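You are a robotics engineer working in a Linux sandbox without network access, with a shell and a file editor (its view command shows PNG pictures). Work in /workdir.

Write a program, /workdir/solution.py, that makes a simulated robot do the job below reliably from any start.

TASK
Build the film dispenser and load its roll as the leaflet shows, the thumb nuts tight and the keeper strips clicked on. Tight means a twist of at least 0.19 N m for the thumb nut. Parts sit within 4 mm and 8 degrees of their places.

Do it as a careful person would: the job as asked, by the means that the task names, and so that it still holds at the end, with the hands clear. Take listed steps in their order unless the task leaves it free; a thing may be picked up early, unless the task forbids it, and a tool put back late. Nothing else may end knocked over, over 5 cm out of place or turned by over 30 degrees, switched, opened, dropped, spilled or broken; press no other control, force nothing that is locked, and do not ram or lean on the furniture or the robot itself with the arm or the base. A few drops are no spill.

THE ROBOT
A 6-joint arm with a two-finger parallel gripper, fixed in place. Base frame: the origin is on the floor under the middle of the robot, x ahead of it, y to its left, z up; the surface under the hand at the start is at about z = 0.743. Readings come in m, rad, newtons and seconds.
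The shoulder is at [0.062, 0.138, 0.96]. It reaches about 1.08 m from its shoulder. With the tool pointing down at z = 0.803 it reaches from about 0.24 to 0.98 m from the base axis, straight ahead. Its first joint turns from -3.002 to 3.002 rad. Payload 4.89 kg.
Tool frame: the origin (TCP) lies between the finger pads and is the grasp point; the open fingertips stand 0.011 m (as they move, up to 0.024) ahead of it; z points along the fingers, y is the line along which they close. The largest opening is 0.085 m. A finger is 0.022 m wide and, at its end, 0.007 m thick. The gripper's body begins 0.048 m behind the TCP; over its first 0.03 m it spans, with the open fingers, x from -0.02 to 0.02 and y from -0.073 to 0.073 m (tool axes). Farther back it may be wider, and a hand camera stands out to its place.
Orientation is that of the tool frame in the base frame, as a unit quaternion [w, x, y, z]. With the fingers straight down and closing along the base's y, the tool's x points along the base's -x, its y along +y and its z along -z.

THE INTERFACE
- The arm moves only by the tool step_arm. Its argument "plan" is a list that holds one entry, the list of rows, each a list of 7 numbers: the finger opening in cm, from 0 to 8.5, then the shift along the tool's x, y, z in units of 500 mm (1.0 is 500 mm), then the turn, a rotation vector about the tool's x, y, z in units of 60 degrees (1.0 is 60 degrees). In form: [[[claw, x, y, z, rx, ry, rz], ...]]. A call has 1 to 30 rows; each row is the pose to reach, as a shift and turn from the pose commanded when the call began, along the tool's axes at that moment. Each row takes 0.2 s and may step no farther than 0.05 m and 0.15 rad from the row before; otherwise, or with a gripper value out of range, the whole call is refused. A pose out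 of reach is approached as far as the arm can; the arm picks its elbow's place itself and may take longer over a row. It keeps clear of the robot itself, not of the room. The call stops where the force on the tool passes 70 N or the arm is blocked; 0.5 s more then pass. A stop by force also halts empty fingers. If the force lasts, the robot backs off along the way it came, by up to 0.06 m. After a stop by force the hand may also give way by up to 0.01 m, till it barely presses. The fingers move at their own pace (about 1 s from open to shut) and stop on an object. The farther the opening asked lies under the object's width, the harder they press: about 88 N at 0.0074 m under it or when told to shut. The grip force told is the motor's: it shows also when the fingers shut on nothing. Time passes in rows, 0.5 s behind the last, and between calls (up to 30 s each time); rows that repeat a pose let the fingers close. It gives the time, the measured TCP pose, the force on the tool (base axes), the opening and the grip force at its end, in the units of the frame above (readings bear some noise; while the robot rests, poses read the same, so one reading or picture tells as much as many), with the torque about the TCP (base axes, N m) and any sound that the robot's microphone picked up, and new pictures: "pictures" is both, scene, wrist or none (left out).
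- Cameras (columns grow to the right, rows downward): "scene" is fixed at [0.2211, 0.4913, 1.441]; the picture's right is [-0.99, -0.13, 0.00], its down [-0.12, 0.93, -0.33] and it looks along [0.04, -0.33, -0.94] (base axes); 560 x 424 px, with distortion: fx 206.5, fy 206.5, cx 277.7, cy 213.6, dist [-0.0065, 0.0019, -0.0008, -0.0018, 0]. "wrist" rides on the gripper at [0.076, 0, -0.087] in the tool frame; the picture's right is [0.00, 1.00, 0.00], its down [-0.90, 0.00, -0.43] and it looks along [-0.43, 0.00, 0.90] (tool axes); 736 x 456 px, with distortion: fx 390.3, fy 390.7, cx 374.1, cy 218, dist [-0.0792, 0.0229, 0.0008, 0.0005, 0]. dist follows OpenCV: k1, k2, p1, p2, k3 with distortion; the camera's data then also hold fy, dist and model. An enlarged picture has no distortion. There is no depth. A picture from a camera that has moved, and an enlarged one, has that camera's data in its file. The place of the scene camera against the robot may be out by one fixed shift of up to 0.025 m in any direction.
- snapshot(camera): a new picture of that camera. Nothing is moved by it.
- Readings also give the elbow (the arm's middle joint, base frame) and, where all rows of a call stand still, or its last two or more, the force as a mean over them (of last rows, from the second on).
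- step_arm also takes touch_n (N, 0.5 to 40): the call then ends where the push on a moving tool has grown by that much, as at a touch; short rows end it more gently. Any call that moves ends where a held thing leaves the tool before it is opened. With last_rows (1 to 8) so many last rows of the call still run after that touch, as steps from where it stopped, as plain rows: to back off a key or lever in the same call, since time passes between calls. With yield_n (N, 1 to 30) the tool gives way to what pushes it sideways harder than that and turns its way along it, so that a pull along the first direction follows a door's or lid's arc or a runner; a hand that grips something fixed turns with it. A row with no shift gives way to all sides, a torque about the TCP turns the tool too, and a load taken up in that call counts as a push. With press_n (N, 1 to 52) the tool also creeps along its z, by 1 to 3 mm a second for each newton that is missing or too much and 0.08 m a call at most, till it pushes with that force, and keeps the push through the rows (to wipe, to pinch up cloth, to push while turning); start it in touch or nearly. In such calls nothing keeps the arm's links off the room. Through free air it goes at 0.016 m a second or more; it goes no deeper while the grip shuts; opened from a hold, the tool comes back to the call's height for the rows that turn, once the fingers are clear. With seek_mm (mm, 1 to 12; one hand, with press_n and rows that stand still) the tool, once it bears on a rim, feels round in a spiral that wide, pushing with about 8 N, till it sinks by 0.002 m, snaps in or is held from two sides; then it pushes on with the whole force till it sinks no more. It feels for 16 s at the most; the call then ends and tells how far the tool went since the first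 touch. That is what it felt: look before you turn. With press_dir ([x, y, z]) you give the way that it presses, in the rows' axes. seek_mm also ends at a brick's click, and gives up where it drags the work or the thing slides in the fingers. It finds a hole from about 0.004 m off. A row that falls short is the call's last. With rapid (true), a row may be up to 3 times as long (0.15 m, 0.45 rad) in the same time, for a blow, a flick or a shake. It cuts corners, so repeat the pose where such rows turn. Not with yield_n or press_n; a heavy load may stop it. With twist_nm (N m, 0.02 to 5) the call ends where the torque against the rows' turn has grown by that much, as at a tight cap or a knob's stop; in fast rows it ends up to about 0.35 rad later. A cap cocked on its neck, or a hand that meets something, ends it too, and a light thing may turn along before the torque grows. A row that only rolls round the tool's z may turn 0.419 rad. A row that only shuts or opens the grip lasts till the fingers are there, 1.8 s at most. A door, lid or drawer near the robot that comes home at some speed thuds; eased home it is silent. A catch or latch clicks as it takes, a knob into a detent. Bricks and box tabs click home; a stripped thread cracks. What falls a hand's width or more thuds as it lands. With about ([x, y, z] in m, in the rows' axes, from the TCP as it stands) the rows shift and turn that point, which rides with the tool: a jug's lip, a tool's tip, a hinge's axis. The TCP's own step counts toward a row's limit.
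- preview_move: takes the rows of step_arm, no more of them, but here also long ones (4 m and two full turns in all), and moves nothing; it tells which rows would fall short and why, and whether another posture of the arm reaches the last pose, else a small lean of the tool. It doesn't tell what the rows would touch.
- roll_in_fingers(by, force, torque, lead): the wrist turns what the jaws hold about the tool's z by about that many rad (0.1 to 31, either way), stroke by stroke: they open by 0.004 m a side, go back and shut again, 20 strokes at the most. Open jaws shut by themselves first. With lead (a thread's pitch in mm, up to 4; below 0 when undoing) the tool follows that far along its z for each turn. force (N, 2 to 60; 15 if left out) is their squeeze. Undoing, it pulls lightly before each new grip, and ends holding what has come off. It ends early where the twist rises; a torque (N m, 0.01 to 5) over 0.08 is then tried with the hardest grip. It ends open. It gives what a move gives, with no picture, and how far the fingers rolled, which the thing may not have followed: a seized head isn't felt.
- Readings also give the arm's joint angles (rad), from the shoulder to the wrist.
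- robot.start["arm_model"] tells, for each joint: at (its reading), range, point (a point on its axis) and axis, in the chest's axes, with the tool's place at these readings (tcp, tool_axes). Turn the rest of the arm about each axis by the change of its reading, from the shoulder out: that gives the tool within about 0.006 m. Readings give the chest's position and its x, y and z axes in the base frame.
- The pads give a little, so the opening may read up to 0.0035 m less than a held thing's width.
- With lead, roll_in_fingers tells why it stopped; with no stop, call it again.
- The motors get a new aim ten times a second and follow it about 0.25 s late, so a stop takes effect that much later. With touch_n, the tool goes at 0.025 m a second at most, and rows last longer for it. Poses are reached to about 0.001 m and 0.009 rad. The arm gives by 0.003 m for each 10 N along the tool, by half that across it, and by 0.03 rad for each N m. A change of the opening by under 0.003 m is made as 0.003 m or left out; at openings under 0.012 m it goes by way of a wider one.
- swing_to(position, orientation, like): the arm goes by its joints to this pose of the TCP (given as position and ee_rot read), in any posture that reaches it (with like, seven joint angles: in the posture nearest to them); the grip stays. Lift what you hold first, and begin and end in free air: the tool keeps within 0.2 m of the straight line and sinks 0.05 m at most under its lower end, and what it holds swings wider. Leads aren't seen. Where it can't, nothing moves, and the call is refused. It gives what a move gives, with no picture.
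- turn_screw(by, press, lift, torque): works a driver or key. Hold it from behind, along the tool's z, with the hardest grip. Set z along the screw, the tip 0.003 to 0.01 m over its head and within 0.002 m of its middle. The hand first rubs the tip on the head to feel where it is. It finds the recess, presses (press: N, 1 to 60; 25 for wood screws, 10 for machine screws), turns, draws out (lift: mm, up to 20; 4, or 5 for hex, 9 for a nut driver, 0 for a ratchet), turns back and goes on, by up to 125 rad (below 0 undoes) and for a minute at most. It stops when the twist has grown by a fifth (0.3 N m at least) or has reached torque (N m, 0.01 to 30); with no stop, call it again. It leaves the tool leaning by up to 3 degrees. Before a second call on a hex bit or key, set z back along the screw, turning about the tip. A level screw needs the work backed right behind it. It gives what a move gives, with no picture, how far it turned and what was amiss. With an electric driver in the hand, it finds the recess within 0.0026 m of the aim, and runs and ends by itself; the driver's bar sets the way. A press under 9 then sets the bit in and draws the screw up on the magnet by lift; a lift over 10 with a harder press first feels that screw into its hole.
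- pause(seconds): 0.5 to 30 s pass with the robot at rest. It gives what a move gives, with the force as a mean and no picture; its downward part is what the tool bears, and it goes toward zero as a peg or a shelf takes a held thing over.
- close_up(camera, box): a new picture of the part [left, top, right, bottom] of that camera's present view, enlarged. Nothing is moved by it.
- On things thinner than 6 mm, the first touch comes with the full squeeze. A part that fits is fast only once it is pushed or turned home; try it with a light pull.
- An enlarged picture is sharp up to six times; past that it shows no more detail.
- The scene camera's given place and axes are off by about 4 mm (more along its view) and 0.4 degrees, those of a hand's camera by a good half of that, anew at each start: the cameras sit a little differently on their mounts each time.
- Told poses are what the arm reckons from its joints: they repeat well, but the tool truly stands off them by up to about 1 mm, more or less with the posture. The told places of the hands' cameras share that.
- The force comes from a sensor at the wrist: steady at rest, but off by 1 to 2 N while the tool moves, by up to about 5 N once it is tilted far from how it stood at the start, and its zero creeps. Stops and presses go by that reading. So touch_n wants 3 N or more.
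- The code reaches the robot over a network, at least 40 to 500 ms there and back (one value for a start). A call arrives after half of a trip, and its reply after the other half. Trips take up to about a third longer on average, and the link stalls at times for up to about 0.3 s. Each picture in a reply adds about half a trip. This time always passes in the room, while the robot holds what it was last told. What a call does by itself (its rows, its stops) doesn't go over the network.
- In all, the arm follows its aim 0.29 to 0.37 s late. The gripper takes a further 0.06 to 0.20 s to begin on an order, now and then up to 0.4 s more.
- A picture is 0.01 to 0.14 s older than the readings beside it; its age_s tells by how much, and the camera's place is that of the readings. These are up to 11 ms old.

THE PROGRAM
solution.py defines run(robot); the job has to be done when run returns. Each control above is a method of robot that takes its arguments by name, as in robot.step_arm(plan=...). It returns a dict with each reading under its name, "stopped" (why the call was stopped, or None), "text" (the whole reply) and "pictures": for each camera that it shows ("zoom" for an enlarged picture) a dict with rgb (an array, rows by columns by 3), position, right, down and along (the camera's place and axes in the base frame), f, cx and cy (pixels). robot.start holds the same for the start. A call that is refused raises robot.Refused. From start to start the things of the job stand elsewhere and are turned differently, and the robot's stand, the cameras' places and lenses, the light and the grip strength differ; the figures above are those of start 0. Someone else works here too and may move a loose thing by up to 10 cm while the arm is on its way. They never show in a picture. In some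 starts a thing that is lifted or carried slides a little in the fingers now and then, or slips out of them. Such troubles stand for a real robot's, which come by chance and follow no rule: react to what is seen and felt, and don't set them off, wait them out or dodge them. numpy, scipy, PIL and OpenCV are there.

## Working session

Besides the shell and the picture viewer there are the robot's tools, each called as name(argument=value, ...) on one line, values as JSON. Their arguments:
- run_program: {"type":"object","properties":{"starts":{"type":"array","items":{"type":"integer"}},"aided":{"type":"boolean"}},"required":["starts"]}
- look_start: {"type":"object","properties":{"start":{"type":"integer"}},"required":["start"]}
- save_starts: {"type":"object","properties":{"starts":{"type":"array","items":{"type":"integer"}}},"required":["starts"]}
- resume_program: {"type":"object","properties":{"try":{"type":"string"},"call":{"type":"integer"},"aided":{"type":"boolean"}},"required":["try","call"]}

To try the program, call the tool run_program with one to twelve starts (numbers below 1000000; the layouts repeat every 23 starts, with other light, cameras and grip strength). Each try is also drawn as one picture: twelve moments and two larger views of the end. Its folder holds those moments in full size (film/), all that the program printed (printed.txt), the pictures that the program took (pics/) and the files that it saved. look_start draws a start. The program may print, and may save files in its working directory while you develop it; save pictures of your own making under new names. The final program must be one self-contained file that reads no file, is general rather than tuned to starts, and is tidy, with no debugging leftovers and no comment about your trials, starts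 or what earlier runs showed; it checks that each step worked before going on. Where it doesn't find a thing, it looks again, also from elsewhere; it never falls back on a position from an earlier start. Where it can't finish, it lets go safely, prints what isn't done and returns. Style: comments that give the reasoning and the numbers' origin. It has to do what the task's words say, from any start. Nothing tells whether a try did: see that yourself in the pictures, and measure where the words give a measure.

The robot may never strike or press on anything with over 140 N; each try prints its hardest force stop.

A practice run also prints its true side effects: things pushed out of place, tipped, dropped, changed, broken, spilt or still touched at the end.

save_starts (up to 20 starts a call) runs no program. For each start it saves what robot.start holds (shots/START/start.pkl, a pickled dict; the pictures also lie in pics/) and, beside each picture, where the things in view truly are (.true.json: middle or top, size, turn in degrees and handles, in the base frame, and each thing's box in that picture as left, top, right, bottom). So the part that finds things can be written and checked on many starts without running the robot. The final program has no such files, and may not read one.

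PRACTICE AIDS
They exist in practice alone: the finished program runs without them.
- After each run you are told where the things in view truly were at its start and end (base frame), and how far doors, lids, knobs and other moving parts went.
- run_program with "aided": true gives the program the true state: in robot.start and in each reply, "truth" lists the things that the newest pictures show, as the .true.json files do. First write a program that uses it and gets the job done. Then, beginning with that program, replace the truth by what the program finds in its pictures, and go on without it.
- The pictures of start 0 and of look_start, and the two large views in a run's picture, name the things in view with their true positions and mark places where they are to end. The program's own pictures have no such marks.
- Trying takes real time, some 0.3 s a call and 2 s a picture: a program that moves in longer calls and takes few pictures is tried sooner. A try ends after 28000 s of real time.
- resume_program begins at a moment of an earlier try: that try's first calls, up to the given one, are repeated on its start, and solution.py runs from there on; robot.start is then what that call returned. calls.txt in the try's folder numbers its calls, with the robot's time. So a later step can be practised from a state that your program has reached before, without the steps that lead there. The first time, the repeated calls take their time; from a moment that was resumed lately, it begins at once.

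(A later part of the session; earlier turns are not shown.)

run_program(starts=[230,231,232,233,234,235,236,237], aided=true)

```text
start 230: the program ran to its end; ended at 1534 s after 758 calls; force stops 0; side effects: none; picture: runs/034_start230/film.png
truly, at the start (base frame, m): dispenser base middle [0.573, 0.339, 0.758], turned -47.0 degrees; side cheek middle [0.459, 0.551, 0.764], turned -130.0 degrees; side cheek middle [0.445, 0.708, 0.764], turned -57.0 degrees; cradle roller middle [0.792, 0.083, 0.764], turned -45.0 degrees; guide bar middle [0.717, 0.007, 0.759], turned -45.0 degrees; cradle roller middle [0.835, 0.127, 0.764], turned -45.0 degrees; guide bar middle [0.752, 0.043, 0.759], turned -45.0 degrees; narrow film roll middle [0.793, 0.375, 0.764], turned -48.0 degrees; dish post middle [0.388, 0.749, 0.761], turned 160.0 degrees; cup dish middle [0.319, 0.371, 0.754], turned -36.0 degrees; thumb nut middle [0.28, 0.695, 0.751], turned -57.0 degrees; thumb nut middle [0.284, 0.456, 0.751], turned 172.0 degrees; thumb nut middle [0.573, 0.597, 0.751], turned 11.0 degrees; thumb nut middle [0.217, 0.521, 0.751], turned 29.0 degrees; keeper strip middle [0.314, 0.571, 0.749], turned 132.0 degrees; keeper strip middle [0.538, 0.147, 0.749], turned 35.0 degrees
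truly, at the end (base frame, m): dispenser base middle [0.573, 0.339, 0.758], turned -47.0 degrees; side cheek middle [0.523, 0.446, 0.775], turned 133.0 degrees; side cheek middle [0.676, 0.282, 0.775], turned -47.0 degrees; cradle roller middle [0.614, 0.378, 0.777], turned -47.0 degrees; guide bar middle [0.564, 0.331, 0.783], turned -47.0 degrees; cradle roller middle [0.585, 0.35, 0.777], turned -47.0 degrees; guide bar middle [0.636, 0.398, 0.783], turned -47.0 degrees; narrow film roll middle [0.6, 0.364, 0.802], turned -47.0 degrees; dish post middle [0.523, 0.293, 0.771], turned 115.0 degrees; cup dish middle [0.524, 0.293, 0.794], turned -68.0 degrees; thumb nut middle [0.49, 0.434, 0.766], turned 139.0 degrees; thumb nut middle [0.709, 0.293, 0.766], turned 15.0 degrees; thumb nut middle [0.662, 0.25, 0.766], turned -149.0 degrees; thumb nut middle [0.537, 0.478, 0.766], turned -137.0 degrees; keeper strip middle [0.54, 0.427, 0.798], turned 133.0 degrees; keeper strip middle [0.659, 0.302, 0.798], turned 133.0 degrees
front left nut: the nut has been moved
The dispenser is built and loaded.
calls 758 clock 1534.5 wall 1371 cpu 159

start 231: the program ran to its end; ended at 2148 s after 908 calls; force stops 0; side effects: none; picture: runs/034_start231/film.png
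truly, at the start (base frame, m): dispenser base middle [0.599, 0.331, 0.748], turned -48.0 degrees; side cheek middle [0.472, 0.55, 0.755], turned 124.0 degrees; side cheek middle [0.429, 0.728, 0.755], turned -137.0 degrees; cradle roller middle [0.795, 0.115, 0.754], turned -45.0 degrees; guide bar middle [0.646, 0.031, 0.739], turned 126.0 degrees; cradle roller middle [0.884, 0.105, 0.753], turned -43.0 degrees; guide bar middle [0.776, 0.043, 0.749], turned -63.0 degrees; narrow film roll middle [0.935, 0.27, 0.758], turned 27.0 degrees; dish post middle [0.169, 0.606, 0.751], turned 145.0 degrees; cup dish middle [0.294, 0.535, 0.744], turned 40.0 degrees; thumb nut middle [0.303, 0.423, 0.741], turned 65.0 degrees; thumb nut middle [0.385, 0.595, 0.741], turned 141.0 degrees; thumb nut middle [0.36, 0.65, 0.741], turned -81.0 degrees; thumb nut middle [0.424, 0.438, 0.741], turned 121.0 degrees; keeper strip middle [0.367, 0.292, 0.739], turned 43.0 degrees; keeper strip middle [0.511, 0.169, 0.739], turned -130.0 degrees
truly, at the end (base frame, m): dispenser base middle [0.621, 0.339, 0.748], turned -56.0 degrees; side cheek middle [0.585, 0.461, 0.766], turned 124.0 degrees; side cheek middle [0.721, 0.262, 0.766], turned -56.0 degrees; cradle roller middle [0.635, 0.349, 0.769], turned -56.0 degrees; guide bar middle [0.697, 0.391, 0.775], turned 124.0 degrees; cradle roller middle [0.67, 0.374, 0.769], turned -56.0 degrees; guide bar middle [0.609, 0.332, 0.775], turned -56.0 degrees; narrow film roll middle [0.653, 0.362, 0.796], turned -56.0 degrees; dish post middle [0.56, 0.298, 0.762], turned 102.0 degrees; cup dish middle [0.56, 0.297, 0.787], turned -1.0 degrees; thumb nut middle [0.605, 0.493, 0.757], turned -61.0 degrees; thumb nut middle [0.549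, 0.454, 0.757], turned 29.0 degrees; thumb nut middle [0.758, 0.268, 0.757], turned 89.0 degrees; thumb nut middle [0.701, 0.23, 0.757], turned 35.0 degrees; keeper strip middle [0.705, 0.285, 0.791], turned 124.0 degrees; keeper strip middle [0.601, 0.438, 0.791], turned -56.0 degrees
rear left nut: the base has been moved
The dispenser is built and loaded.
calls 908 clock 2148.2 wall 2025 cpu 140

start 232: the program ran to its end; ended at 1794 s after 799 calls; force stops 0; side effects: none; picture: runs/034_start232/film.png
truly, at the start (base frame, m): dispenser base middle [0.635, 0.281, 0.758], turned -51.0 degrees; side cheek middle [0.446, 0.495, 0.765], turned -167.0 degrees; side cheek middle [0.499, 0.63, 0.765], turned 48.0 degrees; cradle roller middle [0.854, 0.076, 0.764], turned -36.0 degrees; guide bar middle [0.669, 0.005, 0.749], turned -34.0 degrees; cradle roller middle [0.888, 0.123, 0.764], turned -36.0 degrees; guide bar middle [0.823, 0.032, 0.759], turned -36.0 degrees; narrow film roll middle [0.987, 0.241, 0.767], turned 22.0 degrees; dish post middle [0.29, 0.586, 0.761], turned -89.0 degrees; cup dish middle [0.341, 0.434, 0.754], turned -117.0 degrees; thumb nut middle [0.255, 0.512, 0.752], turned -155.0 degrees; thumb nut middle [0.357, 0.57, 0.752], turned 123.0 degrees; thumb nut middle [0.337, 0.612, 0.752], turned 145.0 degrees; thumb nut middle [0.41, 0.604, 0.752], turned 75.0 degrees; keeper strip middle [0.439, 0.242, 0.749], turned 15.0 degrees; keeper strip middle [0.571, 0.108, 0.749], turned 45.0 degrees
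truly, at the end (base frame, m): dispenser base middle [0.633, 0.279, 0.758], turned -50.0 degrees; side cheek middle [0.589, 0.391, 0.775], turned 130.0 degrees; side cheek middle [0.734, 0.216, 0.775], turned -50.0 degrees; guide bar middle [0.701, 0.335, 0.784], turned -50.0 degrees; cradle roller middle [0.646, 0.29, 0.778], turned -50.0 degrees; guide bar middle [0.624, 0.272, 0.784], turned -50.0 degrees; narrow film roll middle [0.662, 0.304, 0.803], turned -50.0 degrees; dish post middle [0.58, 0.235, 0.771], turned -138.0 degrees; cup dish middle [0.58, 0.235, 0.795], turned -157.0 degrees; thumb nut middle [0.555, 0.38, 0.767], turned 44.0 degrees; thumb nut middle [0.718, 0.184, 0.767], turned 158.0 degrees; thumb nut middle [0.768, 0.225, 0.767], turned -34.0 degrees; thumb nut middle [0.605, 0.421, 0.767], turned -69.0 degrees; keeper strip middle [0.717, 0.237, 0.798], turned -50.0 degrees; keeper strip middle [0.606, 0.371, 0.798], turned 130.0 degrees; leaflet middle [0.821, 0.53, 0.867], turned -36.0 degrees
front right nut: row 1 steps farther than a row can; nothing moved
front bar: it didn't go into its place
The dispenser is built and loaded.
calls 799 clock 1793.7 wall 1565 cpu 167

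start 233: the program ran to its end; ended at 1682 s after 798 calls; force stops 0; side effects: none; picture: runs/034_start233/film.png
truly, at the start (base frame, m): dispenser base middle [0.606, 0.461, 0.759], turned -36.0 degrees; side cheek middle [0.419, 0.787, 0.766], turned 20.0 degrees; side cheek middle [0.203, 0.797, 0.766], turned 75.0 degrees; cradle roller middle [0.734, 0.15, 0.754], turned -43.0 degrees; guide bar middle [0.801, 0.188, 0.758], turned -36.0 degrees; cradle roller middle [0.91, 0.251, 0.764], turned -36.0 degrees; guide bar middle [0.827, 0.223, 0.758], turned -36.0 degrees; narrow film roll middle [0.925, 0.359, 0.774], turned -36.0 degrees; dish post middle [0.342, 0.583, 0.762], turned 131.0 degrees; cup dish middle [0.276, 0.502, 0.755], turned 92.0 degrees; thumb nut middle [0.354, 0.413, 0.752], turned -34.0 degrees; thumb nut middle [0.514, 0.72, 0.752], turned -31.0 degrees; thumb nut middle [0.399, 0.602, 0.752], turned -138.0 degrees; thumb nut middle [0.297, 0.697, 0.752], turned 88.0 degrees; keeper strip middle [0.421, 0.408, 0.749], turned 50.0 degrees; keeper strip middle [0.529, 0.296, 0.749], turned 51.0 degrees
truly, at the end (base frame, m): dispenser base middle [0.605, 0.461, 0.759], turned -36.0 degrees; side cheek middle [0.726, 0.421, 0.777], turned -36.0 degrees; side cheek middle [0.531, 0.564, 0.777], turned 144.0 degrees; cradle roller middle [0.616, 0.475, 0.78], turned -36.0 degrees; guide bar middle [0.598, 0.45, 0.786], turned -36.0 degrees; cradle roller middle [0.641, 0.51, 0.78], turned -36.0 degrees; guide bar middle [0.66, 0.535, 0.786], turned -36.0 degrees; narrow film roll middle [0.629, 0.492, 0.806], turned -36.0 degrees; dish post middle [0.562, 0.401, 0.773], turned 109.0 degrees; cup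 dish middle [0.563, 0.401, 0.798], turned 71.0 degrees; thumb nut middle [0.718, 0.385, 0.768], turned 152.0 degrees; thumb nut middle [0.499, 0.545, 0.768], turned -174.0 degrees; thumb nut middle [0.758, 0.44, 0.768], turned 55.0 degrees; thumb nut middle [0.539, 0.6, 0.768], turned -69.0 degrees; keeper strip middle [0.703, 0.437, 0.801], turned 144.0 degrees; keeper strip middle [0.554, 0.547, 0.801], turned 144.0 degrees
The dispenser is built and loaded.
calls 798 clock 1682.2 wall 1499 cpu 156

start 234: the program ran to its end; ended at 1830 s after 757 calls; force stops 0; side effects: none; picture: runs/034_start234/film.png
truly, at the start (base frame, m): dispenser base middle [0.633, 0.393, 0.759], turned -49.0 degrees; side cheek middle [0.57, 0.633, 0.766], turned -73.0 degrees; side cheek middle [0.536, 0.813, 0.766], turned 116.0 degrees; cradle roller middle [0.846, 0.149, 0.766], turned -38.0 degrees; guide bar middle [0.783, 0.068, 0.76], turned -38.0 degrees; cradle roller middle [0.882, 0.195, 0.766], turned -38.0 degrees; guide bar middle [0.812, 0.106, 0.76], turned -38.0 degrees; narrow film roll middle [0.99, 0.284, 0.769], turned 24.0 degrees; dish post middle [0.358, 0.587, 0.762], turned 147.0 degrees; cup dish middle [0.411, 0.67, 0.755], turned -70.0 degrees; thumb nut middle [0.279, 0.73, 0.752], turned -103.0 degrees; thumb nut middle [0.779, 0.484, 0.752], turned -16.0 degrees; thumb nut middle [0.283, 0.614, 0.752], turned 122.0 degrees; thumb nut middle [0.455, 0.862, 0.752], turned 144.0 degrees; keeper strip middle [0.367, 0.462, 0.749], turned -136.0 degrees; keeper strip middle [0.602, 0.169, 0.749], turned -143.0 degrees
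truly, at the end (base frame, m): dispenser base middle [0.632, 0.393, 0.759], turned -49.0 degrees; side cheek middle [0.582, 0.511, 0.777], turned 131.0 degrees; side cheek middle [0.742, 0.329, 0.777], turned -49.0 degrees; cradle roller middle [0.679, 0.434, 0.78], turned -49.0 degrees; guide bar middle [0.623, 0.384, 0.786], turned -49.0 degrees; cradle roller middle [0.646, 0.405, 0.78], turned -49.0 degrees; guide bar middle [0.703, 0.455, 0.786], turned -49.0 degrees; narrow film roll middle [0.661, 0.421, 0.807], turned -49.0 degrees; dish post middle [0.576, 0.345, 0.773], turned 128.0 degrees; cup dish middle [0.577, 0.345, 0.799], turned -89.0 degrees; thumb nut middle [0.546, 0.5, 0.768], turned -179.0 degrees; thumb nut middle [0.778, 0.339, 0.768], turned -102.0 degrees; thumb nut middle [0.598, 0.545, 0.768], turned 50.0 degrees; thumb nut middle [0.726, 0.294, 0.768], turned 27.0 degrees; keeper strip middle [0.723, 0.35, 0.802], turned -49.0 degrees; keeper strip middle [0.601, 0.49, 0.802], turned -49.0 degrees
The dispenser is built and loaded.
calls 757 clock 1829.3 wall 1569 cpu 165

start 235: the program ran to its end; ended at 1628 s after 764 calls; force stops 0; side effects: none; picture: runs/034_start235/film.png
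truly, at the start (base frame, m): dispenser base middle [0.704, 0.384, 0.748], turned -35.0 degrees; side cheek middle [0.519, 0.621, 0.755], turned 133.0 degrees; side cheek middle [0.655, 0.78, 0.755], turned 104.0 degrees; cradle roller middle [0.964, 0.192, 0.753], turned -37.0 degrees; guide bar middle [0.891, 0.024, 0.738], turned 124.0 degrees; cradle roller middle [0.996, 0.235, 0.753], turned -37.0 degrees; guide bar middle [0.935, 0.153, 0.747], turned -37.0 degrees; narrow film roll middle [1.049, 0.362, 0.758], turned -119.0 degrees; dish post middle [0.345, 0.533, 0.751], turned -139.0 degrees; cup dish middle [0.391, 0.467, 0.743], turned 46.0 degrees; thumb nut middle [0.309, 0.707, 0.74], turned -73.0 degrees; thumb nut middle [0.313, 0.613, 0.74], turned -116.0 degrees; thumb nut middle [0.43, 0.386, 0.74], turned 175.0 degrees; thumb nut middle [0.39, 0.568, 0.74], turned 45.0 degrees; keeper strip middle [0.575, 0.561, 0.738], turned 147.0 degrees; keeper strip middle [0.622, 0.249, 0.738], turned 53.0 degrees
truly, at the end (base frame, m): dispenser base middle [0.703, 0.384, 0.748], turned -35.0 degrees; side cheek middle [0.624, 0.489, 0.766], turned 145.0 degrees; side cheek middle [0.83, 0.346, 0.766], turned -35.0 degrees; cradle roller middle [0.741, 0.435, 0.769], turned -35.0 degrees; guide bar middle [0.697, 0.371, 0.776], turned 145.0 degrees; cradle roller middle [0.715, 0.399, 0.769], turned -35.0 degrees; guide bar middle [0.759, 0.462, 0.776], turned -35.0 degrees; narrow film roll middle [0.728, 0.417, 0.797], turned 145.0 degrees; dish post middle [0.66, 0.321, 0.762], turned -174.0 degrees; cup dish middle [0.66, 0.32, 0.788], turned 11.0 degrees; thumb nut middle [0.631, 0.527, 0.757], turned -159.0 degrees; thumb nut middle [0.822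, 0.307, 0.757], turned 123.0 degrees; thumb nut middle [0.59, 0.469, 0.757], turned 93.0 degrees; thumb nut middle [0.862, 0.366, 0.757], turned -74.0 degrees; keeper strip middle [0.649, 0.472, 0.792], turned 145.0 degrees; keeper strip middle [0.806, 0.362, 0.792], turned 145.0 degrees
The dispenser is built and loaded.
calls 764 clock 1627.8 wall 1402 cpu 143

start 236: the program ran to its end; ended at 1650 s after 785 calls; force stops 0; side effects: none; picture: runs/034_start236/film.png
truly, at the start (base frame, m): dispenser base middle [0.585, 0.418, 0.75], turned -45.0 degrees; side cheek middle [0.285, 0.558, 0.757], turned 127.0 degrees; side cheek middle [0.514, 0.757, 0.757], turned -65.0 degrees; cradle roller middle [0.817, 0.169, 0.755], turned -27.0 degrees; guide bar middle [0.764, 0.048, 0.74], turned 158.0 degrees; cradle roller middle [0.843, 0.22, 0.755], turned -27.0 degrees; guide bar middle [0.793, 0.122, 0.749], turned -27.0 degrees; narrow film roll middle [1.009, 0.361, 0.757], turned -8.0 degrees; dish post middle [0.447, 0.58, 0.753], turned -170.0 degrees; cup dish middle [0.292, 0.75, 0.746], turned 74.0 degrees; thumb nut middle [0.574, 0.656, 0.742], turned -105.0 degrees; thumb nut middle [0.236, 0.633, 0.742], turned 176.0 degrees; thumb nut middle [0.621, 0.608, 0.742], turned -171.0 degrees; thumb nut middle [0.136, 0.672, 0.742], turned -152.0 degrees; keeper strip middle [0.358, 0.39, 0.74], turned 53.0 degrees; keeper strip middle [0.486, 0.276, 0.74], turned -117.0 degrees
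truly, at the end (base frame, m): dispenser base middle [0.584, 0.417, 0.75], turned -45.0 degrees; side cheek middle [0.522, 0.536, 0.769], turned 135.0 degrees; side cheek middle [0.705, 0.357, 0.769], turned -45.0 degrees; cradle roller middle [0.63, 0.463, 0.772], turned -44.0 degrees; guide bar middle [0.574, 0.407, 0.778], turned 136.0 degrees; cradle roller middle [0.597, 0.431, 0.772], turned -44.0 degrees; guide bar middle [0.653, 0.486, 0.778], turned -45.0 degrees; narrow film roll middle [0.613, 0.447, 0.8], turned -44.0 degrees; dish post middle [0.53, 0.362, 0.765], turned 177.0 degrees; cup dish middle [0.53, 0.361, 0.791], turned 43.0 degrees; thumb nut middle [0.536, 0.573, 0.759], turned 55.0 degrees; thumb nut middle [0.485, 0.521, 0.759], turned -44.0 degrees; thumb nut middle [0.69, 0.32, 0.759], turned -46.0 degrees; thumb nut middle [0.741, 0.371, 0.759], turned -57.0 degrees; keeper strip middle [0.684, 0.378, 0.795], turned 136.0 degrees; keeper strip middle [0.543, 0.515, 0.795], turned -45.0 degrees
rear bar: it didn't go into its place
The dispenser is built and loaded.
calls 785 clock 1650.1 wall 1443 cpu 144

start 237: the program ran to its end; ended at 1603 s after 761 calls; force stops 0; side effects: none; picture: runs/034_start237/film.png
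truly, at the start (base frame, m): dispenser base middle [0.72, 0.344, 0.758], turned -51.0 degrees; side cheek middle [0.563, 0.563, 0.765], turned -171.0 degrees; side cheek middle [0.461, 0.658, 0.765], turned -63.0 degrees; cradle roller middle [0.938, 0.067, 0.764], turned -34.0 degrees; guide bar middle [0.796, -0.037, 0.749], turned 120.0 degrees; cradle roller middle [0.968, 0.113, 0.764], turned -34.0 degrees; guide bar middle [0.909, 0.024, 0.759], turned -34.0 degrees; narrow film roll middle [1.062, 0.234, 0.767], turned 41.0 degrees; dish post middle [0.631, 0.678, 0.761], turned 146.0 degrees; cup dish middle [0.443, 0.41, 0.755], turned -103.0 degrees; thumb nut middle [0.516, 0.364, 0.752], turned 99.0 degrees; thumb nut middle [0.331, 0.514, 0.752], turned 172.0 degrees; thumb nut middle [0.542, 0.443, 0.752], turned -163.0 degrees; thumb nut middle [0.393, 0.569, 0.752], turned 129.0 degrees; keeper strip middle [0.566, 0.26, 0.749], turned 13.0 degrees; keeper strip middle [0.685, 0.118, 0.749], turned 19.0 degrees
truly, at the end (base frame, m): dispenser base middle [0.72, 0.344, 0.758], turned -51.0 degrees; side cheek middle [0.677, 0.455, 0.775], turned 129.0 degrees; side cheek middle [0.82, 0.281, 0.775], turned -51.0 degrees; guide bar middle [0.71, 0.336, 0.784], turned 129.0 degrees; cradle roller middle [0.734, 0.355, 0.778], turned -51.0 degrees; guide bar middle [0.788, 0.399, 0.784], turned -50.0 degrees; narrow film roll middle [0.749, 0.368, 0.803], turned -50.0 degrees; dish post middle [0.667, 0.301, 0.772], turned 110.0 degrees; cup dish middle [0.667, 0.3, 0.795], turned -124.0 degrees; thumb nut middle [0.804, 0.249, 0.767], turned -169.0 degrees; thumb nut middle [0.854, 0.289, 0.767], turned -102.0 degrees; thumb nut middle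 [0.693, 0.486, 0.767], turned -51.0 degrees; thumb nut middle [0.643, 0.446, 0.767], turned -142.0 degrees; keeper strip middle [0.804, 0.301, 0.798], turned -51.0 degrees; keeper strip middle [0.694, 0.434, 0.798], turned 129.0 degrees; leaflet middle [0.942, 0.54, 0.879], turned -54.0 degrees
front left nut: the nut has been moved
The dispenser is built and loaded.
calls 761 clock 1602.4 wall 1385 cpu 151
```

```bash
cd /workdir; grep -n "PRINT" runs/034_start232/log.txt; grep -n -B14 -A3 "steps farther" runs/034_start232/log.txt | cut -c1-260
```

```text
34:[75 157s] PRINT left cheek: done
49:[109 233s] PRINT right cheek: done
98:[173 411s] PRINT rear left nut: done
147:[239 593s] PRINT front left nut: done
199:[316 810s] PRINT rear right nut: done
211:[345 876s] PRINT front right nut: row 1 steps farther than a row can; nothing moved
253:[411 1058s] PRINT front right nut: done
273:[441 1112s] PRINT rear roller: done
292:[510 1252s] PRINT front roller: done
311:[537 1303s] PRINT rear bar: done
342:[588 1387s] PRINT front bar: it didn't go into its place
362:[619 1448s] PRINT front bar: done
450:[664 1536s] PRINT left keeper: done
467:[702 1608s] PRINT right keeper: done
486:[727 1655s] PRINT film roll: done
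503:[758 1717s] PRINT post: done
519:[790 1773s] PRINT dish: done
556:[798 1790s] PRINT The dispenser is built and loaded.
197-[316 810s]   fit sees_fitted nut 0.84/0.98 n 51 [ 0.3 -0.3 -0.1 -0.   0.3 -0. ] err [ 0.4 -0.7 -1.7] tilt 0 pic [316]
198-[316 810s]  sees rear right nut True
199-[316 810s] PRINT rear right nut: done
200-[334 861s]  grip nut [355.3 570.8 750.6] r 0.64 cost 0.0 fits 1 lean 0 roll 0.1 open+18 t 0.1
201-[335 864s]    step_arm {} [ 227.8  250.1 1107.8] F [-0.6  0.6 -0.6] Mz 0.0 w 0.0847 0.0 ["out of reach, approached as far as the arm can: row 1 (row 1: the arm would meet the robot's body; short by 0."]
202-[336 865s]    step_arm {} [ 227.8  250.1 1107.8] F [-0.4  0.7 -0.4] Mz 0.02 w 0.0847 0.0 ["out of reach, approached as far as the arm can: row 1 (row 1: the arm would meet the robot's body; short by 0."]
203-[338 867s]    step_arm {} [ 227.8  250.1 1107.8] F [-0.3  0.9 -0.3] Mz 0.01 w 0.0847 0.1 ["out of reach, approached as far as the arm can: row 1 (row 1: the arm would meet the robot's body; short by 0."]
204-[339 868s]    step_arm {} [ 227.8  250.1 1107.8] F [ 0.   0.6 -0.5] Mz 0.02 w 0.0847 0.0 ["out of reach, approached as far as the arm can: row 1 (row 1: the arm would meet the robot's body; short by 0."]
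205-[340 868s]   fit fit_closely nut 0.92/0.92 n 84 [  1.9   2.9  -3.9  14.  -30.6   0. ] err [ 0.2  3.7 -5.3] tilt 0 pic [337, 340]
206-[340 868s]  grip nut [355.3 570.9 750.5] r 0.64 cost 0.0 fits 1 lean 0 roll 0.1 open+18 t 0.1
207-[341 874s]    step_arm {} [ 227.8  250.1 1107.8] F [-0.1  0.5 -0.5] Mz 0.02 w 0.042 0.1 ["out of reach, approached as far as the arm can: row 1 (row 1: the arm would meet the robot's body; short by 0."]
208-[342 875s]    step_arm {} [ 227.8  250.1 1107.8] F [-0.1  0.6 -0.3] Mz 0.01 w 0.042 0.0 ["out of reach, approached as far as the arm can: row 1 (row 1: the arm would meet the robot's body; short by 0."]
209-[343 875s]   fit last_look nut 0.93/0.93 n 43 [ 0. -0.  0.  0.  0.  0.] err [-1.7  0.9 -1.5] tilt 0 pic [343]
210-[344 876s]    step_arm {} [ 227.8  250.1 1107.8] F [-0.3  0.7  0. ] Mz 0.01 w 0.042 0.0 ["out of reach, approached as far as the arm can: row 1 (row 1: the arm would meet the robot's body; short by 0."]
211:[345 876s] PRINT front right nut: row 1 steps farther than a row can; nothing moved
212-[345 876s]  grip nut [355.3 570.9 750.5] r 0.64 cost 0.6 fits 1 lean 0 roll -2.0 open+18 t 0.1
213-[346 879s]    step_arm {} [ 227.8  250.1 1107.8] F [-0.6  0.4 -0.2] Mz 0.02 w 0.0847 0.0 ["out of reach, approached as far as the arm can: row 1 (row 1: the arm would meet the robot's body; short by 0."]
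214-[347 880s]    step_arm {} [ 227.8  250.1 1107.8] F [-0.2  0.1 -0.4] Mz 0.01 w 0.0847 0.0 ["out of reach, approached as far as the arm can: row 1 (row 1: the arm would meet the robot's body; short by 0."]
```

```bash
cd /workdir; grep -B42 -A3 "didn't go into" runs/034_start232/log.txt | cut -c1-220; echo; grep -B42 -A3 "didn't go into" runs/034_start236/log.txt | cut -c1-220
```

```text
[518 1268s]   fit last_look bar 0.85/0.91 n 430 [ 0.3  0.   0.   0.   0.  -1.4] err [-1.1 -0.1  0.1] tilt 23 pic [518, 518]
[520 1273s]    step_arm {'touch_n': 6} [651.2  15.8 770.2] F [-0.6  0.8  0.4] Mz 0.03 w 0.0305 0.1 []
[530 1290s]   fit locate_held bar 0.87/0.91 n 212 [-0.4 -0.2 -1.   0.  -4.7 -3.9] err [ 0.  -0.2  0.8] tilt 22 pic [530]
[530 1290s]   fit locate_held bar 0.90/0.91 n 204 [ -0.4  -0.2  -2.6   0.1 -23.5  -4.2] err [ 0.  -0.2  2.8] tilt 22 pic [530]
[530 1290s]   ends bar 0.62/0.71 58 0.0 err [ 0.  -0.2  0.8] tilt 22
[530 1290s]   fit locate_base base 0.73/0.89 n 762 [-0.2 -0.2  0.   0.   0.  -0.8] err [-0.7 -1.1  1.4] tilt 0 pic [530]
[532 1296s]    step_arm {'touch_n': 4.5} [687.9 350.6 804.8] F [-0.4  0.9  0.6] Mz 0.02 w 0.012 53.8 ['stopped in row 11: the force on the tool changed by as much as was asked; the commanded pose now lies on the r']
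[532 1296s]  lower short 2.2
[537 1303s]   fit locate_base base 0.75/0.83 n 864 [0.4 0.4 0.  0.  0.  0.2] err [-0.1 -1.2  1.4] tilt 0 pic [537]
[537 1303s]   fit sees_fitted bar 0.66/0.84 n 100 [ 0.5  0.  -0.1  0.1 -0.1  0.3] err [ 0.1 -0.7 -1.8] tilt 22 pic [537]
[537 1303s]  sees rear bar True
[537 1303s] PRINT rear bar: done
[540 1308s]  grip bar [828.7  28.6 754.1] r 0.77 cost 0.1 fits 1 lean 0 roll 0.5 open+18 t 0.2
[545 1317s]   fit fit_closely bar 0.75/0.83 n 458 [-0.2 -0.5  3.8  0.  -5.3 -0.6] err [-1.  -0.7  0.5] tilt 0 pic [543, 543]
[545 1317s]   ends bar 0.44/0.58 142 0.0 err [-0.9 -0.8  0.5] tilt 0
[545 1317s]   fit fit_closely bar 0.75/0.84 n 458 [-0.  -0.   0.   0.  -0.1  0. ] err [-0.9 -0.8  0.6] tilt 0 pic [543, 543]
[545 1317s]   fit fit_closely bar 0.51/0.58 n 452 [0.6 1.2 1.  0.  0.  0.9] err [-2.1 -1.4 -9.2] tilt 0 pic [543, 543]
[545 1317s]  grip bar [822.1  31.2 759.6] r 0.76 cost 0.1 fits 1 lean 0 roll 0.5 open+18 t 0.2
[548 1324s]   fit last_look bar 0.81/0.88 n 430 [ 0.3 -0.3  0.   0.   0.   0.8] err [-1.  -0.4  0.6] tilt 0 pic [548, 548]
[551 1330s]    step_arm {'touch_n': 6} [806.3  43.6 781. ] F [-0.9  1.2 -0.6] Mz 0.01 w 0.0305 0.1 []
[560 1346s]   fit locate_held bar 0.83/0.90 n 212 [-0.2 -0.3 -0.3  0.  -6.7 -4.8] err [-0.8 -0.3  1.3] tilt 0 pic [560]
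[560 1346s]   fit locate_held bar 0.81/0.88 n 204 [ -0.1  -0.3  -0.8   0.3 -34.4  -4.9] err [-0.8 -0.3  2.3] tilt 0 pic [560]
[560 1346s]   ends bar 0.64/0.64 59 12.8 err [-9.1  9.5  1.2] tilt 0
[560 1346s]   fit locate_base base 0.70/0.91 n 761 [-0.6  0.9  0.   0.   0.   3.2] err [ 0.2 -0.2  1.4] tilt 0 pic [560]
[564 1351s]   fit locate_held bar 0.75/0.80 n 224 [-0.6  0.  -0.1 -0.  -5.1  0.6] err [-8.2  9.4  1.2] tilt 1 pic [564]
[564 1351s]   fit locate_held bar 0.77/0.86 n 213 [  2.2   0.   -0.3  -0.  -27.2   0.7] err [-10.   11.5   1.6] tilt 1 pic [564]
[564 1351s]   ends bar 0.51/0.72 57 2.8 err [-10.   11.6   1.2] tilt 1
[564 1351s]   fit locate_base base 0.69/0.93 n 782 [-0.2 -0.2  0.   0.   0.  -1.3] err [-0.1 -0.1  1.4] tilt 0 pic [564]
[567 1357s]    step_arm {'touch_n': 4.5} [621.3 274.7 820.8] F [-1.2  1.1 -0.2] Mz 0.0 w 0.012 45.4 ['stopped in row 5: the force on the tool changed by as much as was asked; the commanded pose now lies on the ro']
[567 1357s]  lower short 17.4
[572 1363s]   fit locate_held bar 0.82/0.87 n 217 [ 1.4 -0.1 -0.2 -0.  -3.3  1.6] err [-11.3  12.5   0.7] tilt 0 pic [572]
[572 1363s]   fit locate_held bar 0.81/0.86 n 214 [  1.4  -0.1  -0.5   0.  -18.    1.5] err [-11.3  12.5   1.1] tilt 0 pic [572]
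[572 1363s]   ends bar 0.62/0.75 55 0.0 err [-11.3  12.5   0.7] tilt 0
[572 1363s]   fit locate_base base 0.64/0.91 n 734 [-0.1 -0.1  0.   0.   0.  -0.2] err [-0.3 -0.1  1.4] tilt 0 pic [572]
[577 1371s]    step_arm {'touch_n': 4.5} [622.3 273.9 820.5] F [-0.8  1.4 -0.9] Mz 0.02 w 0.012 44.9 ['stopped in row 5: the force on the tool changed by as much as was asked; the commanded pose now lies on the ro']
[577 1371s]  lower short 17.3
[582 1377s]   fit locate_held bar 0.82/0.85 n 217 [-0.5 -0.1 -0.2 -0.  -6.8  0.8] err [-10.6  11.4   1.4] tilt 1 pic [582]
[582 1377s]   fit locate_held bar 0.81/0.84 n 210 [ -0.4  -0.1  -0.4  -0.  -30.5   1. ] err [-10.6  11.5   1.8] tilt 1 pic [582]
[582 1377s]   ends bar 0.58/0.65 55 0.0 err [-10.5  11.4   1.4] tilt 1
[582 1377s]   fit locate_base base 0.70/0.93 n 718 [-0.1 -0.2  0.   0.   0.   0.2] err [-0.5 -0.2  1.4] tilt 0 pic [582]
[587 1386s]    step_arm {'touch_n': 4.5} [622.  273.4 820.7] F [-0.6  1.1 -1.1] Mz 0.02 w 0.012 44.4 ['stopped in row 5: the force on the tool changed by as much as was asked; the commanded pose now lies on the ro']
[587 1386s]  lower short 17.6
[588 1387s] PRINT front bar: it didn't go into its place
[591 1398s]    step_arm {'touch_n': 4.5} [473.  444.1 771.1] F [-1.2  0.8 -0.3] Mz 0.03 w 0.012 45.1 ['stopped in row 11: the force on the tool changed by as much as was asked; the commanded pose now lies on the r']
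[591 1398s]  lower short 1.7
[593 1401s]  grip bar [475.4 446.5 748.8] r 0.61 cost 0.1 fits 1 lean 0 roll -0.5 open+18 t 0.2

[438 1022s]   ends roller 0.74/0.86 99 0.0 err [ 0.4 -0.9  2.5] tilt 4
[438 1022s]   fit locate_base base 0.82/0.95 n 725 [-0.3  0.2  0.   0.   0.  -0.2] err [-0.2 -0.4  1.8] tilt 0 pic [438]
[440 1028s]    step_arm {'touch_n': 4.5} [575.7 452.7 796.2] F [-0.2  0.3 -0.7] Mz -0.01 w 0.0252 38.9 ['stopped in row 15: the force on the tool changed by as much as was asked; the commanded pose now lies on the r']
[440 1028s]  lower short 5.2
[443 1031s]   fit locate_held roller 0.90/0.94 n 289 [-0.1 -0.3 -0.   0.  11.5 -0.1] err [-0.5 -1.1  2.2] tilt 2 pic [443]
[443 1031s]   fit locate_held roller 0.90/0.94 n 296 [ 0.1 -0.3 -0.1  0.1 19.9 -0. ] err [-0.7 -0.9  2. ] tilt 2 pic [443]
[443 1031s]   ends roller 0.72/0.83 100 0.0 err [-0.5 -1.1  2.2] tilt 2
[443 1031s]   fit locate_base base 0.88/0.95 n 738 [ 0.2 -0.3  0.   0.   0.  -0. ] err [-0.3 -0.7  1.8] tilt 0 pic [443]
[445 1037s]    step_arm {'touch_n': 4.5} [575.  453.5 794. ] F [ 0.5  0.1 -1.5] Mz 0.02 w 0.0252 38.2 ['stopped in row 15: the force on the tool changed by as much as was asked; the commanded pose now lies on the r']
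[445 1037s]  lower short 3.1
[450 1044s]   fit locate_base base 0.83/0.86 n 828 [ 0.3  0.3  0.   0.   0.  -0.3] err [ 0.2 -0.7  1.8] tilt 0 pic [450]
[450 1044s]   fit sees_fitted roller 0.91/0.94 n 121 [ 0.8  0.5 -0.1 -0.   1.8 -1.8] err [ 0.7 -1.2 -0.6] tilt 0 pic [450]
[450 1044s]   ends roller 0.69/0.79 39 0.2 err [ 0.6 -1.1 -0.6] tilt 0
[450 1044s]  sees front roller True
[450 1044s] PRINT front roller: done
[450 1044s]  grip bar [763.9  48.5 740.9] r 0.71 cost 5.2 fits 0 lean 0 roll 0.3 open+18 t 0.6
[450 1044s]  grip bar [793.4 123.3 749.1] r 0.74 cost 0.1 fits 1 lean 0 roll 0.5 open+18 t 0.2
[455 1052s]   fit fit_closely bar 0.82/0.88 n 482 [-0.  -0.2  1.2  0.  -9.7 -1.5] err [-0.   0.2  1.1] tilt 0 pic [453, 453]
[455 1052s]   ends bar 0.54/0.63 142 0.0 err [-0.   0.2  1.1] tilt 0
[455 1052s]   fit fit_closely bar 0.82/0.88 n 482 [ 0.   0.   0.   0.  -0.1  0. ] err [-0.   0.2  1.1] tilt 0 pic [453, 453]
[455 1052s]   fit fit_closely bar 0.52/0.57 n 470 [0.8 1.3 0.1 0.  0.  1.6] err [-1.4 -0.6 -9. ] tilt 0 pic [453, 453]
[455 1052s]  grip bar [793.  122.2 750.1] r 0.74 cost 0.1 fits 1 lean 0 roll 0.5 open+18 t 0.2
[458 1058s]   fit last_look bar 0.83/0.92 n 468 [0.1 0.2 0.  0.  0.  2. ] err [-0.2  0.1  1.1] tilt 0 pic [458, 458]
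[462 1065s]    step_arm {'touch_n': 6} [765.8 136.3 771.5] F [ 0.7 -0.1 -0.3] Mz 0.0 w 0.0317 0.0 []
[468 1077s]   fit locate_held bar 0.86/0.92 n 232 [ 0.  -0.3 -0.6  0.  10.2  1.3] err [-0.5 -0.8  3.1] tilt 3 pic [468]
[468 1077s]   fit locate_held bar 0.86/0.92 n 239 [ 0.1 -0.3 -1.1  0.2 33.6  1.5] err [-0.7 -0.7  2.9] tilt 3 pic [468]
[468 1077s]   ends bar 0.67/0.76 63 0.0 err [-0.5 -0.8  3.1] tilt 3
[468 1077s]   fit locate_base base 0.73/0.94 n 805 [-0.7 -0.8  0.   0.   0.  -0.6] err [-0.9 -0.8  1.8] tilt 0 pic [468]
[473 1085s]    step_arm {'touch_n': 4.5} [630.6 507.8 806.7] F [ 1.2  0.3 -1.1] Mz -0.02 w 0.0137 39.6 ['stopped in row 9: the force on the tool changed by as much as was asked; the commanded pose now lies on the ro']
[473 1085s]  lower short 8.2
[476 1088s]   fit locate_held bar 0.87/0.91 n 234 [-0.1  0.  -0.3  0.   5.8  0.6] err [-0.1  0.1  3.6] tilt 2 pic [476]
[476 1088s]   fit locate_held bar 0.86/0.91 n 239 [ 0.1  0.  -0.7  0.  25.   0.7] err [-0.4  0.3  3.4] tilt 2 pic [476]
[476 1088s]   ends bar 0.69/0.75 64 0.0 err [-0.1  0.1  3.6] tilt 2
[476 1088s]   fit locate_base base 0.73/0.93 n 788 [0.  0.1 0.  0.  0.  0.2] err [-0.8 -0.8  1.8] tilt 0 pic [476]
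[481 1097s]    step_arm {'touch_n': 4.5} [631.4 508.4 804.3] F [ 0.4 -0.1 -0.7] Mz 0.01 w 0.0137 39.6 ['stopped in row 10: the force on the tool changed by as much as was asked; the commanded pose now lies on the r']
[481 1097s]  lower short 6.2
[484 1100s]   fit locate_held bar 0.85/0.92 n 236 [ 0.3  0.  -0.2  0.   4.7  2. ] err [-0.9 -0.2  3.8] tilt 2 pic [484]
[484 1100s]   fit locate_held bar 0.85/0.93 n 241 [ 0.3  0.  -0.5  0.1 19.   2.2] err [-1.  -0.1  3.6] tilt 2 pic [484]
[484 1100s]   ends bar 0.61/0.75 64 0.0 err [-0.9 -0.1  3.8] tilt 2
[484 1100s]   fit locate_base base 0.72/0.94 n 792 [-0.  -0.1  0.   0.   0.   0.2] err [-0.9 -0.8  1.8] tilt 0 pic [484]
[486 1106s]    step_arm {'touch_n': 4.5} [631.  508.  802.8] F [0.2 0.  0.7] Mz 0.03 w 0.0137 39.3 ['stopped in row 11: the force on the tool changed by as much as was asked; the commanded pose now lies on the r']
[486 1106s]  lower short 4.9
[487 1107s] PRINT rear bar: it didn't go into its place
[489 1115s]    step_arm {'touch_n': 4.5} [423.4 648.6 764.4] F [ 0.5 -0.3  0. ] Mz 0.0 w 0.0137 39.7 ['stopped in row 10: the force on the tool changed by as much as was asked; the commanded pose now lies on the r']
[489 1115s]  lower short 4.5
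[491 1118s]  grip bar [449.2 664.2 739.9] r 0.77 cost 0.1 fits 1 lean 0 roll 0.4 open+18 t 0.2
```

```bash
cd /workdir; sed -n 199,235p runs/034_start232/log.txt | cut -c1-150; sed -n '312,356p' runs/034_start232/calls.txt | cut -c1-200; ls runs/034_start232/film | head -20
```

```text
[316 810s] PRINT rear right nut: done
[334 861s]  grip nut [355.3 570.8 750.6] r 0.64 cost 0.0 fits 1 lean 0 roll 0.1 open+18 t 0.1
[335 864s]    step_arm {} [ 227.8  250.1 1107.8] F [-0.6  0.6 -0.6] Mz 0.0 w 0.0847 0.0 ["out of reach, approached as far as the arm can: row 1 (row 1
[336 865s]    step_arm {} [ 227.8  250.1 1107.8] F [-0.4  0.7 -0.4] Mz 0.02 w 0.0847 0.0 ["out of reach, approached as far as the arm can: row 1 (row 
[338 867s]    step_arm {} [ 227.8  250.1 1107.8] F [-0.3  0.9 -0.3] Mz 0.01 w 0.0847 0.1 ["out of reach, approached as far as the arm can: row 1 (row 
[339 868s]    step_arm {} [ 227.8  250.1 1107.8] F [ 0.   0.6 -0.5] Mz 0.02 w 0.0847 0.0 ["out of reach, approached as far as the arm can: row 1 (row 
[340 868s]   fit fit_closely nut 0.92/0.92 n 84 [  1.9   2.9  -3.9  14.  -30.6   0. ] err [ 0.2  3.7 -5.3] tilt 0 pic [337, 340]
[340 868s]  grip nut [355.3 570.9 750.5] r 0.64 cost 0.0 fits 1 lean 0 roll 0.1 open+18 t 0.1
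[341 874s]    step_arm {} [ 227.8  250.1 1107.8] F [-0.1  0.5 -0.5] Mz 0.02 w 0.042 0.1 ["out of reach, approached as far as the arm can: row 1 (row 1
[342 875s]    step_arm {} [ 227.8  250.1 1107.8] F [-0.1  0.6 -0.3] Mz 0.01 w 0.042 0.0 ["out of reach, approached as far as the arm can: row 1 (row 1
[343 875s]   fit last_look nut 0.93/0.93 n 43 [ 0. -0.  0.  0.  0.  0.] err [-1.7  0.9 -1.5] tilt 0 pic [343]
[344 876s]    step_arm {} [ 227.8  250.1 1107.8] F [-0.3  0.7  0. ] Mz 0.01 w 0.042 0.0 ["out of reach, approached as far as the arm can: row 1 (row 1
[345 876s] PRINT front right nut: row 1 steps farther than a row can; nothing moved
[345 876s]  grip nut [355.3 570.9 750.5] r 0.64 cost 0.6 fits 1 lean 0 roll -2.0 open+18 t 0.1
[346 879s]    step_arm {} [ 227.8  250.1 1107.8] F [-0.6  0.4 -0.2] Mz 0.02 w 0.0847 0.0 ["out of reach, approached as far as the arm can: row 1 (row 
[347 880s]    step_arm {} [ 227.8  250.1 1107.8] F [-0.2  0.1 -0.4] Mz 0.01 w 0.0847 0.0 ["out of reach, approached as far as the arm can: row 1 (row 
[351 885s]   fit fit_closely nut 0.81/0.93 n 103 [ 1.1 -0.1 -1.9  8.8 16.9  0. ] err [-0.6  0.8 -3.3] tilt 0 pic [348, 351]
[351 885s]  grip nut [356.6 570.5 749.3] r 0.64 cost 0.5 fits 1 lean 0 roll -1.7 open+18 t 0.1
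[354 893s]   fit last_look nut 0.84/0.94 n 77 [-0.3  0.1  0.   0.   0.   0. ] err [-0.6  0.6 -2.7] tilt 0 pic [354]
[357 899s]    step_arm {'touch_n': 6} [356.9 570.9 769.1] F [-1.   0.4  0.5] Mz 0.03 w 0.0425 0.1 []
[364 913s]   fit locate_held nut 0.75/0.86 n 72 [-1.1 -0.5 -0.3 -0.8 10.7  0. ] err [ 1.5 -0.8 -2.6] tilt 1 pic [364]
[364 913s]   fit locate_held nut 0.78/0.86 n 73 [-0.6 -0.6 -0.9 -3.8 34.1  0.2] err [ 1.  -0.8 -2.1] tilt 1 pic [364]
[364 913s]   fit locate_base base 0.80/0.94 n 538 [-0.7  0.1  0.   0.   0.   0. ] err [-0.8 -0.5  1.4] tilt 0 pic [364]
[364 913s]   fit locate_seat base 0.93/0.97 n 136 [ 0.2 -0.2  0.   0.   0.  -0.5] err [-0.7 -0.8  1.4] tilt 0 pic [364]
[369 922s]    step_arm {'touch_n': 4.5} [718.1 185.4 789.7] F [0.8 0.4 1.1] Mz 0.03 w 0.0245 52.8 ['stopped in row 9: the force on the tool changed by
[369 922s]  lower short 4.3
[375 935s]    step_arm {'touch_n': 6} [718.3 185.5 789.6] F [-0.4  0.4  0.2] Mz 0.03 w 0.0329 0.0 []
[380 942s]    step_arm {'twist_nm': 0.2} [718.2 185.2 789.7] F [-0.3  0.5 -0.4] Mz 0.01 w 0.0245 26.2 []
[381 948s]    step_arm {'twist_nm': 0.12, 'press_n': 4} [718.3 186.  789. ] F [-0.6  3.6  3.7] Mz 0.04 w 0.0245 25.9 []
[382 954s]    step_arm {'twist_nm': 0.2} [718.4 185.5 788.4] F [-0.3  0.8 -0.1] Mz 0.02 w 0.0245 24.3 []
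[383 960s]    step_arm {'twist_nm': 0.12, 'press_n': 4} [718.2 185.9 787.5] F [-3.2  4.1  3.8] Mz 0.02 w 0.0245 24.0 []
[384 966s]    step_arm {'twist_nm': 0.2} [718.8 185.1 788.9] F [-0.3  0.3 -0.6] Mz 0.01 w 0.0245 24.2 []
[385 971s]    step_arm {'twist_nm': 0.12, 'press_n': 4} [718.4 186.  788. ] F [-0.7  3.4  4.1] Mz 0.03 w 0.0245 23.7 []
[386 977s]    step_arm {'twist_nm': 0.2} [718.7 185.1 789.2] F [-0.7  0.7 -0.6] Mz 0.01 w 0.0245 29.7 []
[387 982s]    step_arm {'twist_nm': 0.12, 'press_n': 4} [718.5 186.2 788.3] F [-1.8  4.4  4.5] Mz 0.03 w 0.0245 29.5 []
[388 988s]    step_arm {'twist_nm': 0.2} [718.8 185.2 789.3] F [-0.6  0.5 -0.4] Mz 0.0 w 0.0245 26.4 []
[389 995s]    step_arm {'twist_nm': 0.12, 'press_n': 4} [718.4 185.9 788.4] F [1.5 2.5 1.9] Mz 0.03 w 0.0245 26.5 []
312 804.7 s step_arm
313 805.8 s step_arm
314 807.0 s step_arm
315 810.0 s step_arm
316 810.3 s snapshot
317 811.9 s step_arm
318 815.3 s step_arm
319 815.6 s snapshot
320 821.5 s step_arm
321 821.7 s snapshot
322 828.7 s step_arm
323 830.9 s step_arm
324 831.2 s snapshot
325 836.6 s step_arm
326 836.9 s snapshot
327 843.0 s step_arm
328 843.3 s snapshot
329 850.5 s step_arm
330 852.8 s step_arm
331 853.0 s snapshot
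332 855.9 s step_arm
333 860.9 s step_arm
334 861.1 s snapshot
335 864.2 s step_arm
336 865.4 s step_arm
337 865.7 s snapshot
338 867.0 s step_arm
339 868.2 s step_arm
340 868.5 s snapshot
341 873.5 s step_arm
342 874.7 s step_arm
343 875.0 s snapshot
344 876.4 s step_arm
345 878.8 s step_arm
346 880.0 s step_arm
347 880.3 s snapshot
348 883.5 s step_arm
349 885.0 s step_arm
350 885.4 s snapshot
351 891.3 s step_arm
352 892.9 s step_arm
353 893.2 s snapshot
354 895.1 s step_arm
355 896.5 s step_arm
356 898.8 s step_arm
00_0s.png
01_50s.png
02_112s.png
03_181s.png
04_285s.png
05_411s.png
06_639s.png
07_837s.png
08_1036s.png
09_1280s.png
10_1494s.png
11_1794s.png
```

```bash
cd /workdir; grep -l "robot's body" runs/0[2-3]*/log.txt | while read f; do echo $f $(grep -c "robot's body" $f); done; grep -h "out of reach" runs/0[2-3]*/log.txt | sed 's/.*\["\?//' | cut -c1-110 | sed 's/row [0-9]*/row N/g' | sort | uniq -c | sort -rn | head; grep -n "def fit_ends" -A32 src/45_finding.py
```

```text
runs/026_start0/log.txt 1
runs/026_start1/log.txt 15
runs/026_start3/log.txt 1
runs/027_start11/log.txt 1
runs/027_start12/log.txt 3
runs/027_start6/log.txt 3
runs/028_start12/log.txt 1
runs/028_start15/log.txt 1
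runs/028_start17/log.txt 2
runs/028_start22/log.txt 1
runs/028_start6/log.txt 1
runs/030_start20/log.txt 5
runs/030_start22/log.txt 1
runs/030_start24/log.txt 11
runs/030_start26/log.txt 5
runs/030_start29/log.txt 1
runs/030_start40/log.txt 6
runs/031_start11/log.txt 1
runs/031_start17/log.txt 1
runs/033_start13/log.txt 7
runs/033_start17/log.txt 1
runs/034_start230/log.txt 1
runs/034_start231/log.txt 2
runs/034_start232/log.txt 9
runs/034_start233/log.txt 2
runs/034_start234/log.txt 2
runs/034_start236/log.txt 1
     49 out of reach, approached as far as the arm can: row N (row N: the arm would meet the robot's body; short by 
     37 out of reach, approached as far as the arm can: row N (row N: the arm would meet the robot's body; short by 0.
252:def fit_ends(rod, pictures, others=()):
253-    """A rod's flanks fit wherever it lies along them, so its ends are sought apart, up to 30 mm either way."""
254-    ends = [Body(rod.kind, rod.pose @ shift(x=along), rod.scale, ROD_ENDS[rod.kind]) for along in np.arange(-7, 8) * 4 * MM]
255-    return max((Fit(end, pictures, (1.5 * MM, 0, 0, 0, 0, 0), others) for end in ends),
256-               key=lambda fit: np.sqrt(fit.count) * (fit.support + fit.presence - 0.5))
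257-
258-
259-def fit_closely(guess, pictures, maps, world):
260-    """A part's pose from two close views. It is taken to lie flat unless another pose fits clearly better."""
261-    def worth(fit):
262-        sunk = fit.body.bounds[0][2] < world.table - 4 * MM
263-        return fit.support + min(cover(*view, fit.body) for view in zip(pictures, maps)) - sunk
264-
265-    kind, scale, others = guess.kind, guess.scale, world.fixed()
266-    views = with_maps(pictures, maps, kind)
267-    spin = 0.03 * (kind not in ROUND or abs(guess.pose[2, 2]) < 0.9)
268-    free = Fit(guess, views, (4 * MM, 3 * MM, 5 * MM, 0.06 * (kind not in RODS), 0.06, spin), others, guess.level_frame)
269-    if free.presence < 0.7 or worth(free) < 1.25:
270-        fits = [fit_lying(kind, lie, place, scale, views, others, True) for lie in LIES[kind]
271-                for place in places_aloft(lying(kind, lie, scale), guess.middle, pictures, maps, world)]
272-        free = max([free, *fits], key=worth)
273-    if kind in RODS:
274-        free = Fit(guess.at(fit_ends(free.body, views, others).body.pose), views, (MM, MM, MM, 0, 0.01, 0.01), others)
275-    place = raised(free.body.level_frame, world.floor(free.body.middle) - free.body.middle[2])
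276-    if kind in RODS:
277-        flat = Fit(lying(kind, turn(), scale).moved(place), views, (1.5 * MM, 3 * MM, 0.5 * MM, 0, 0, spin), others)
278-        # Whatever a rod might rest on would lift it by more than this.
279-        margin = 0.04 if free.body.bounds[1][2] > flat.body.bounds[1][2] + 5.5 * MM else 0.25
280-    else:
281-        flat, margin = max((fit_lying(kind, lie, place, scale, views, others) for lie in LIES[kind]), key=merit), 0.1
282-    return free if worth(free) > worth(flat) + margin else flat
283-
284-
```

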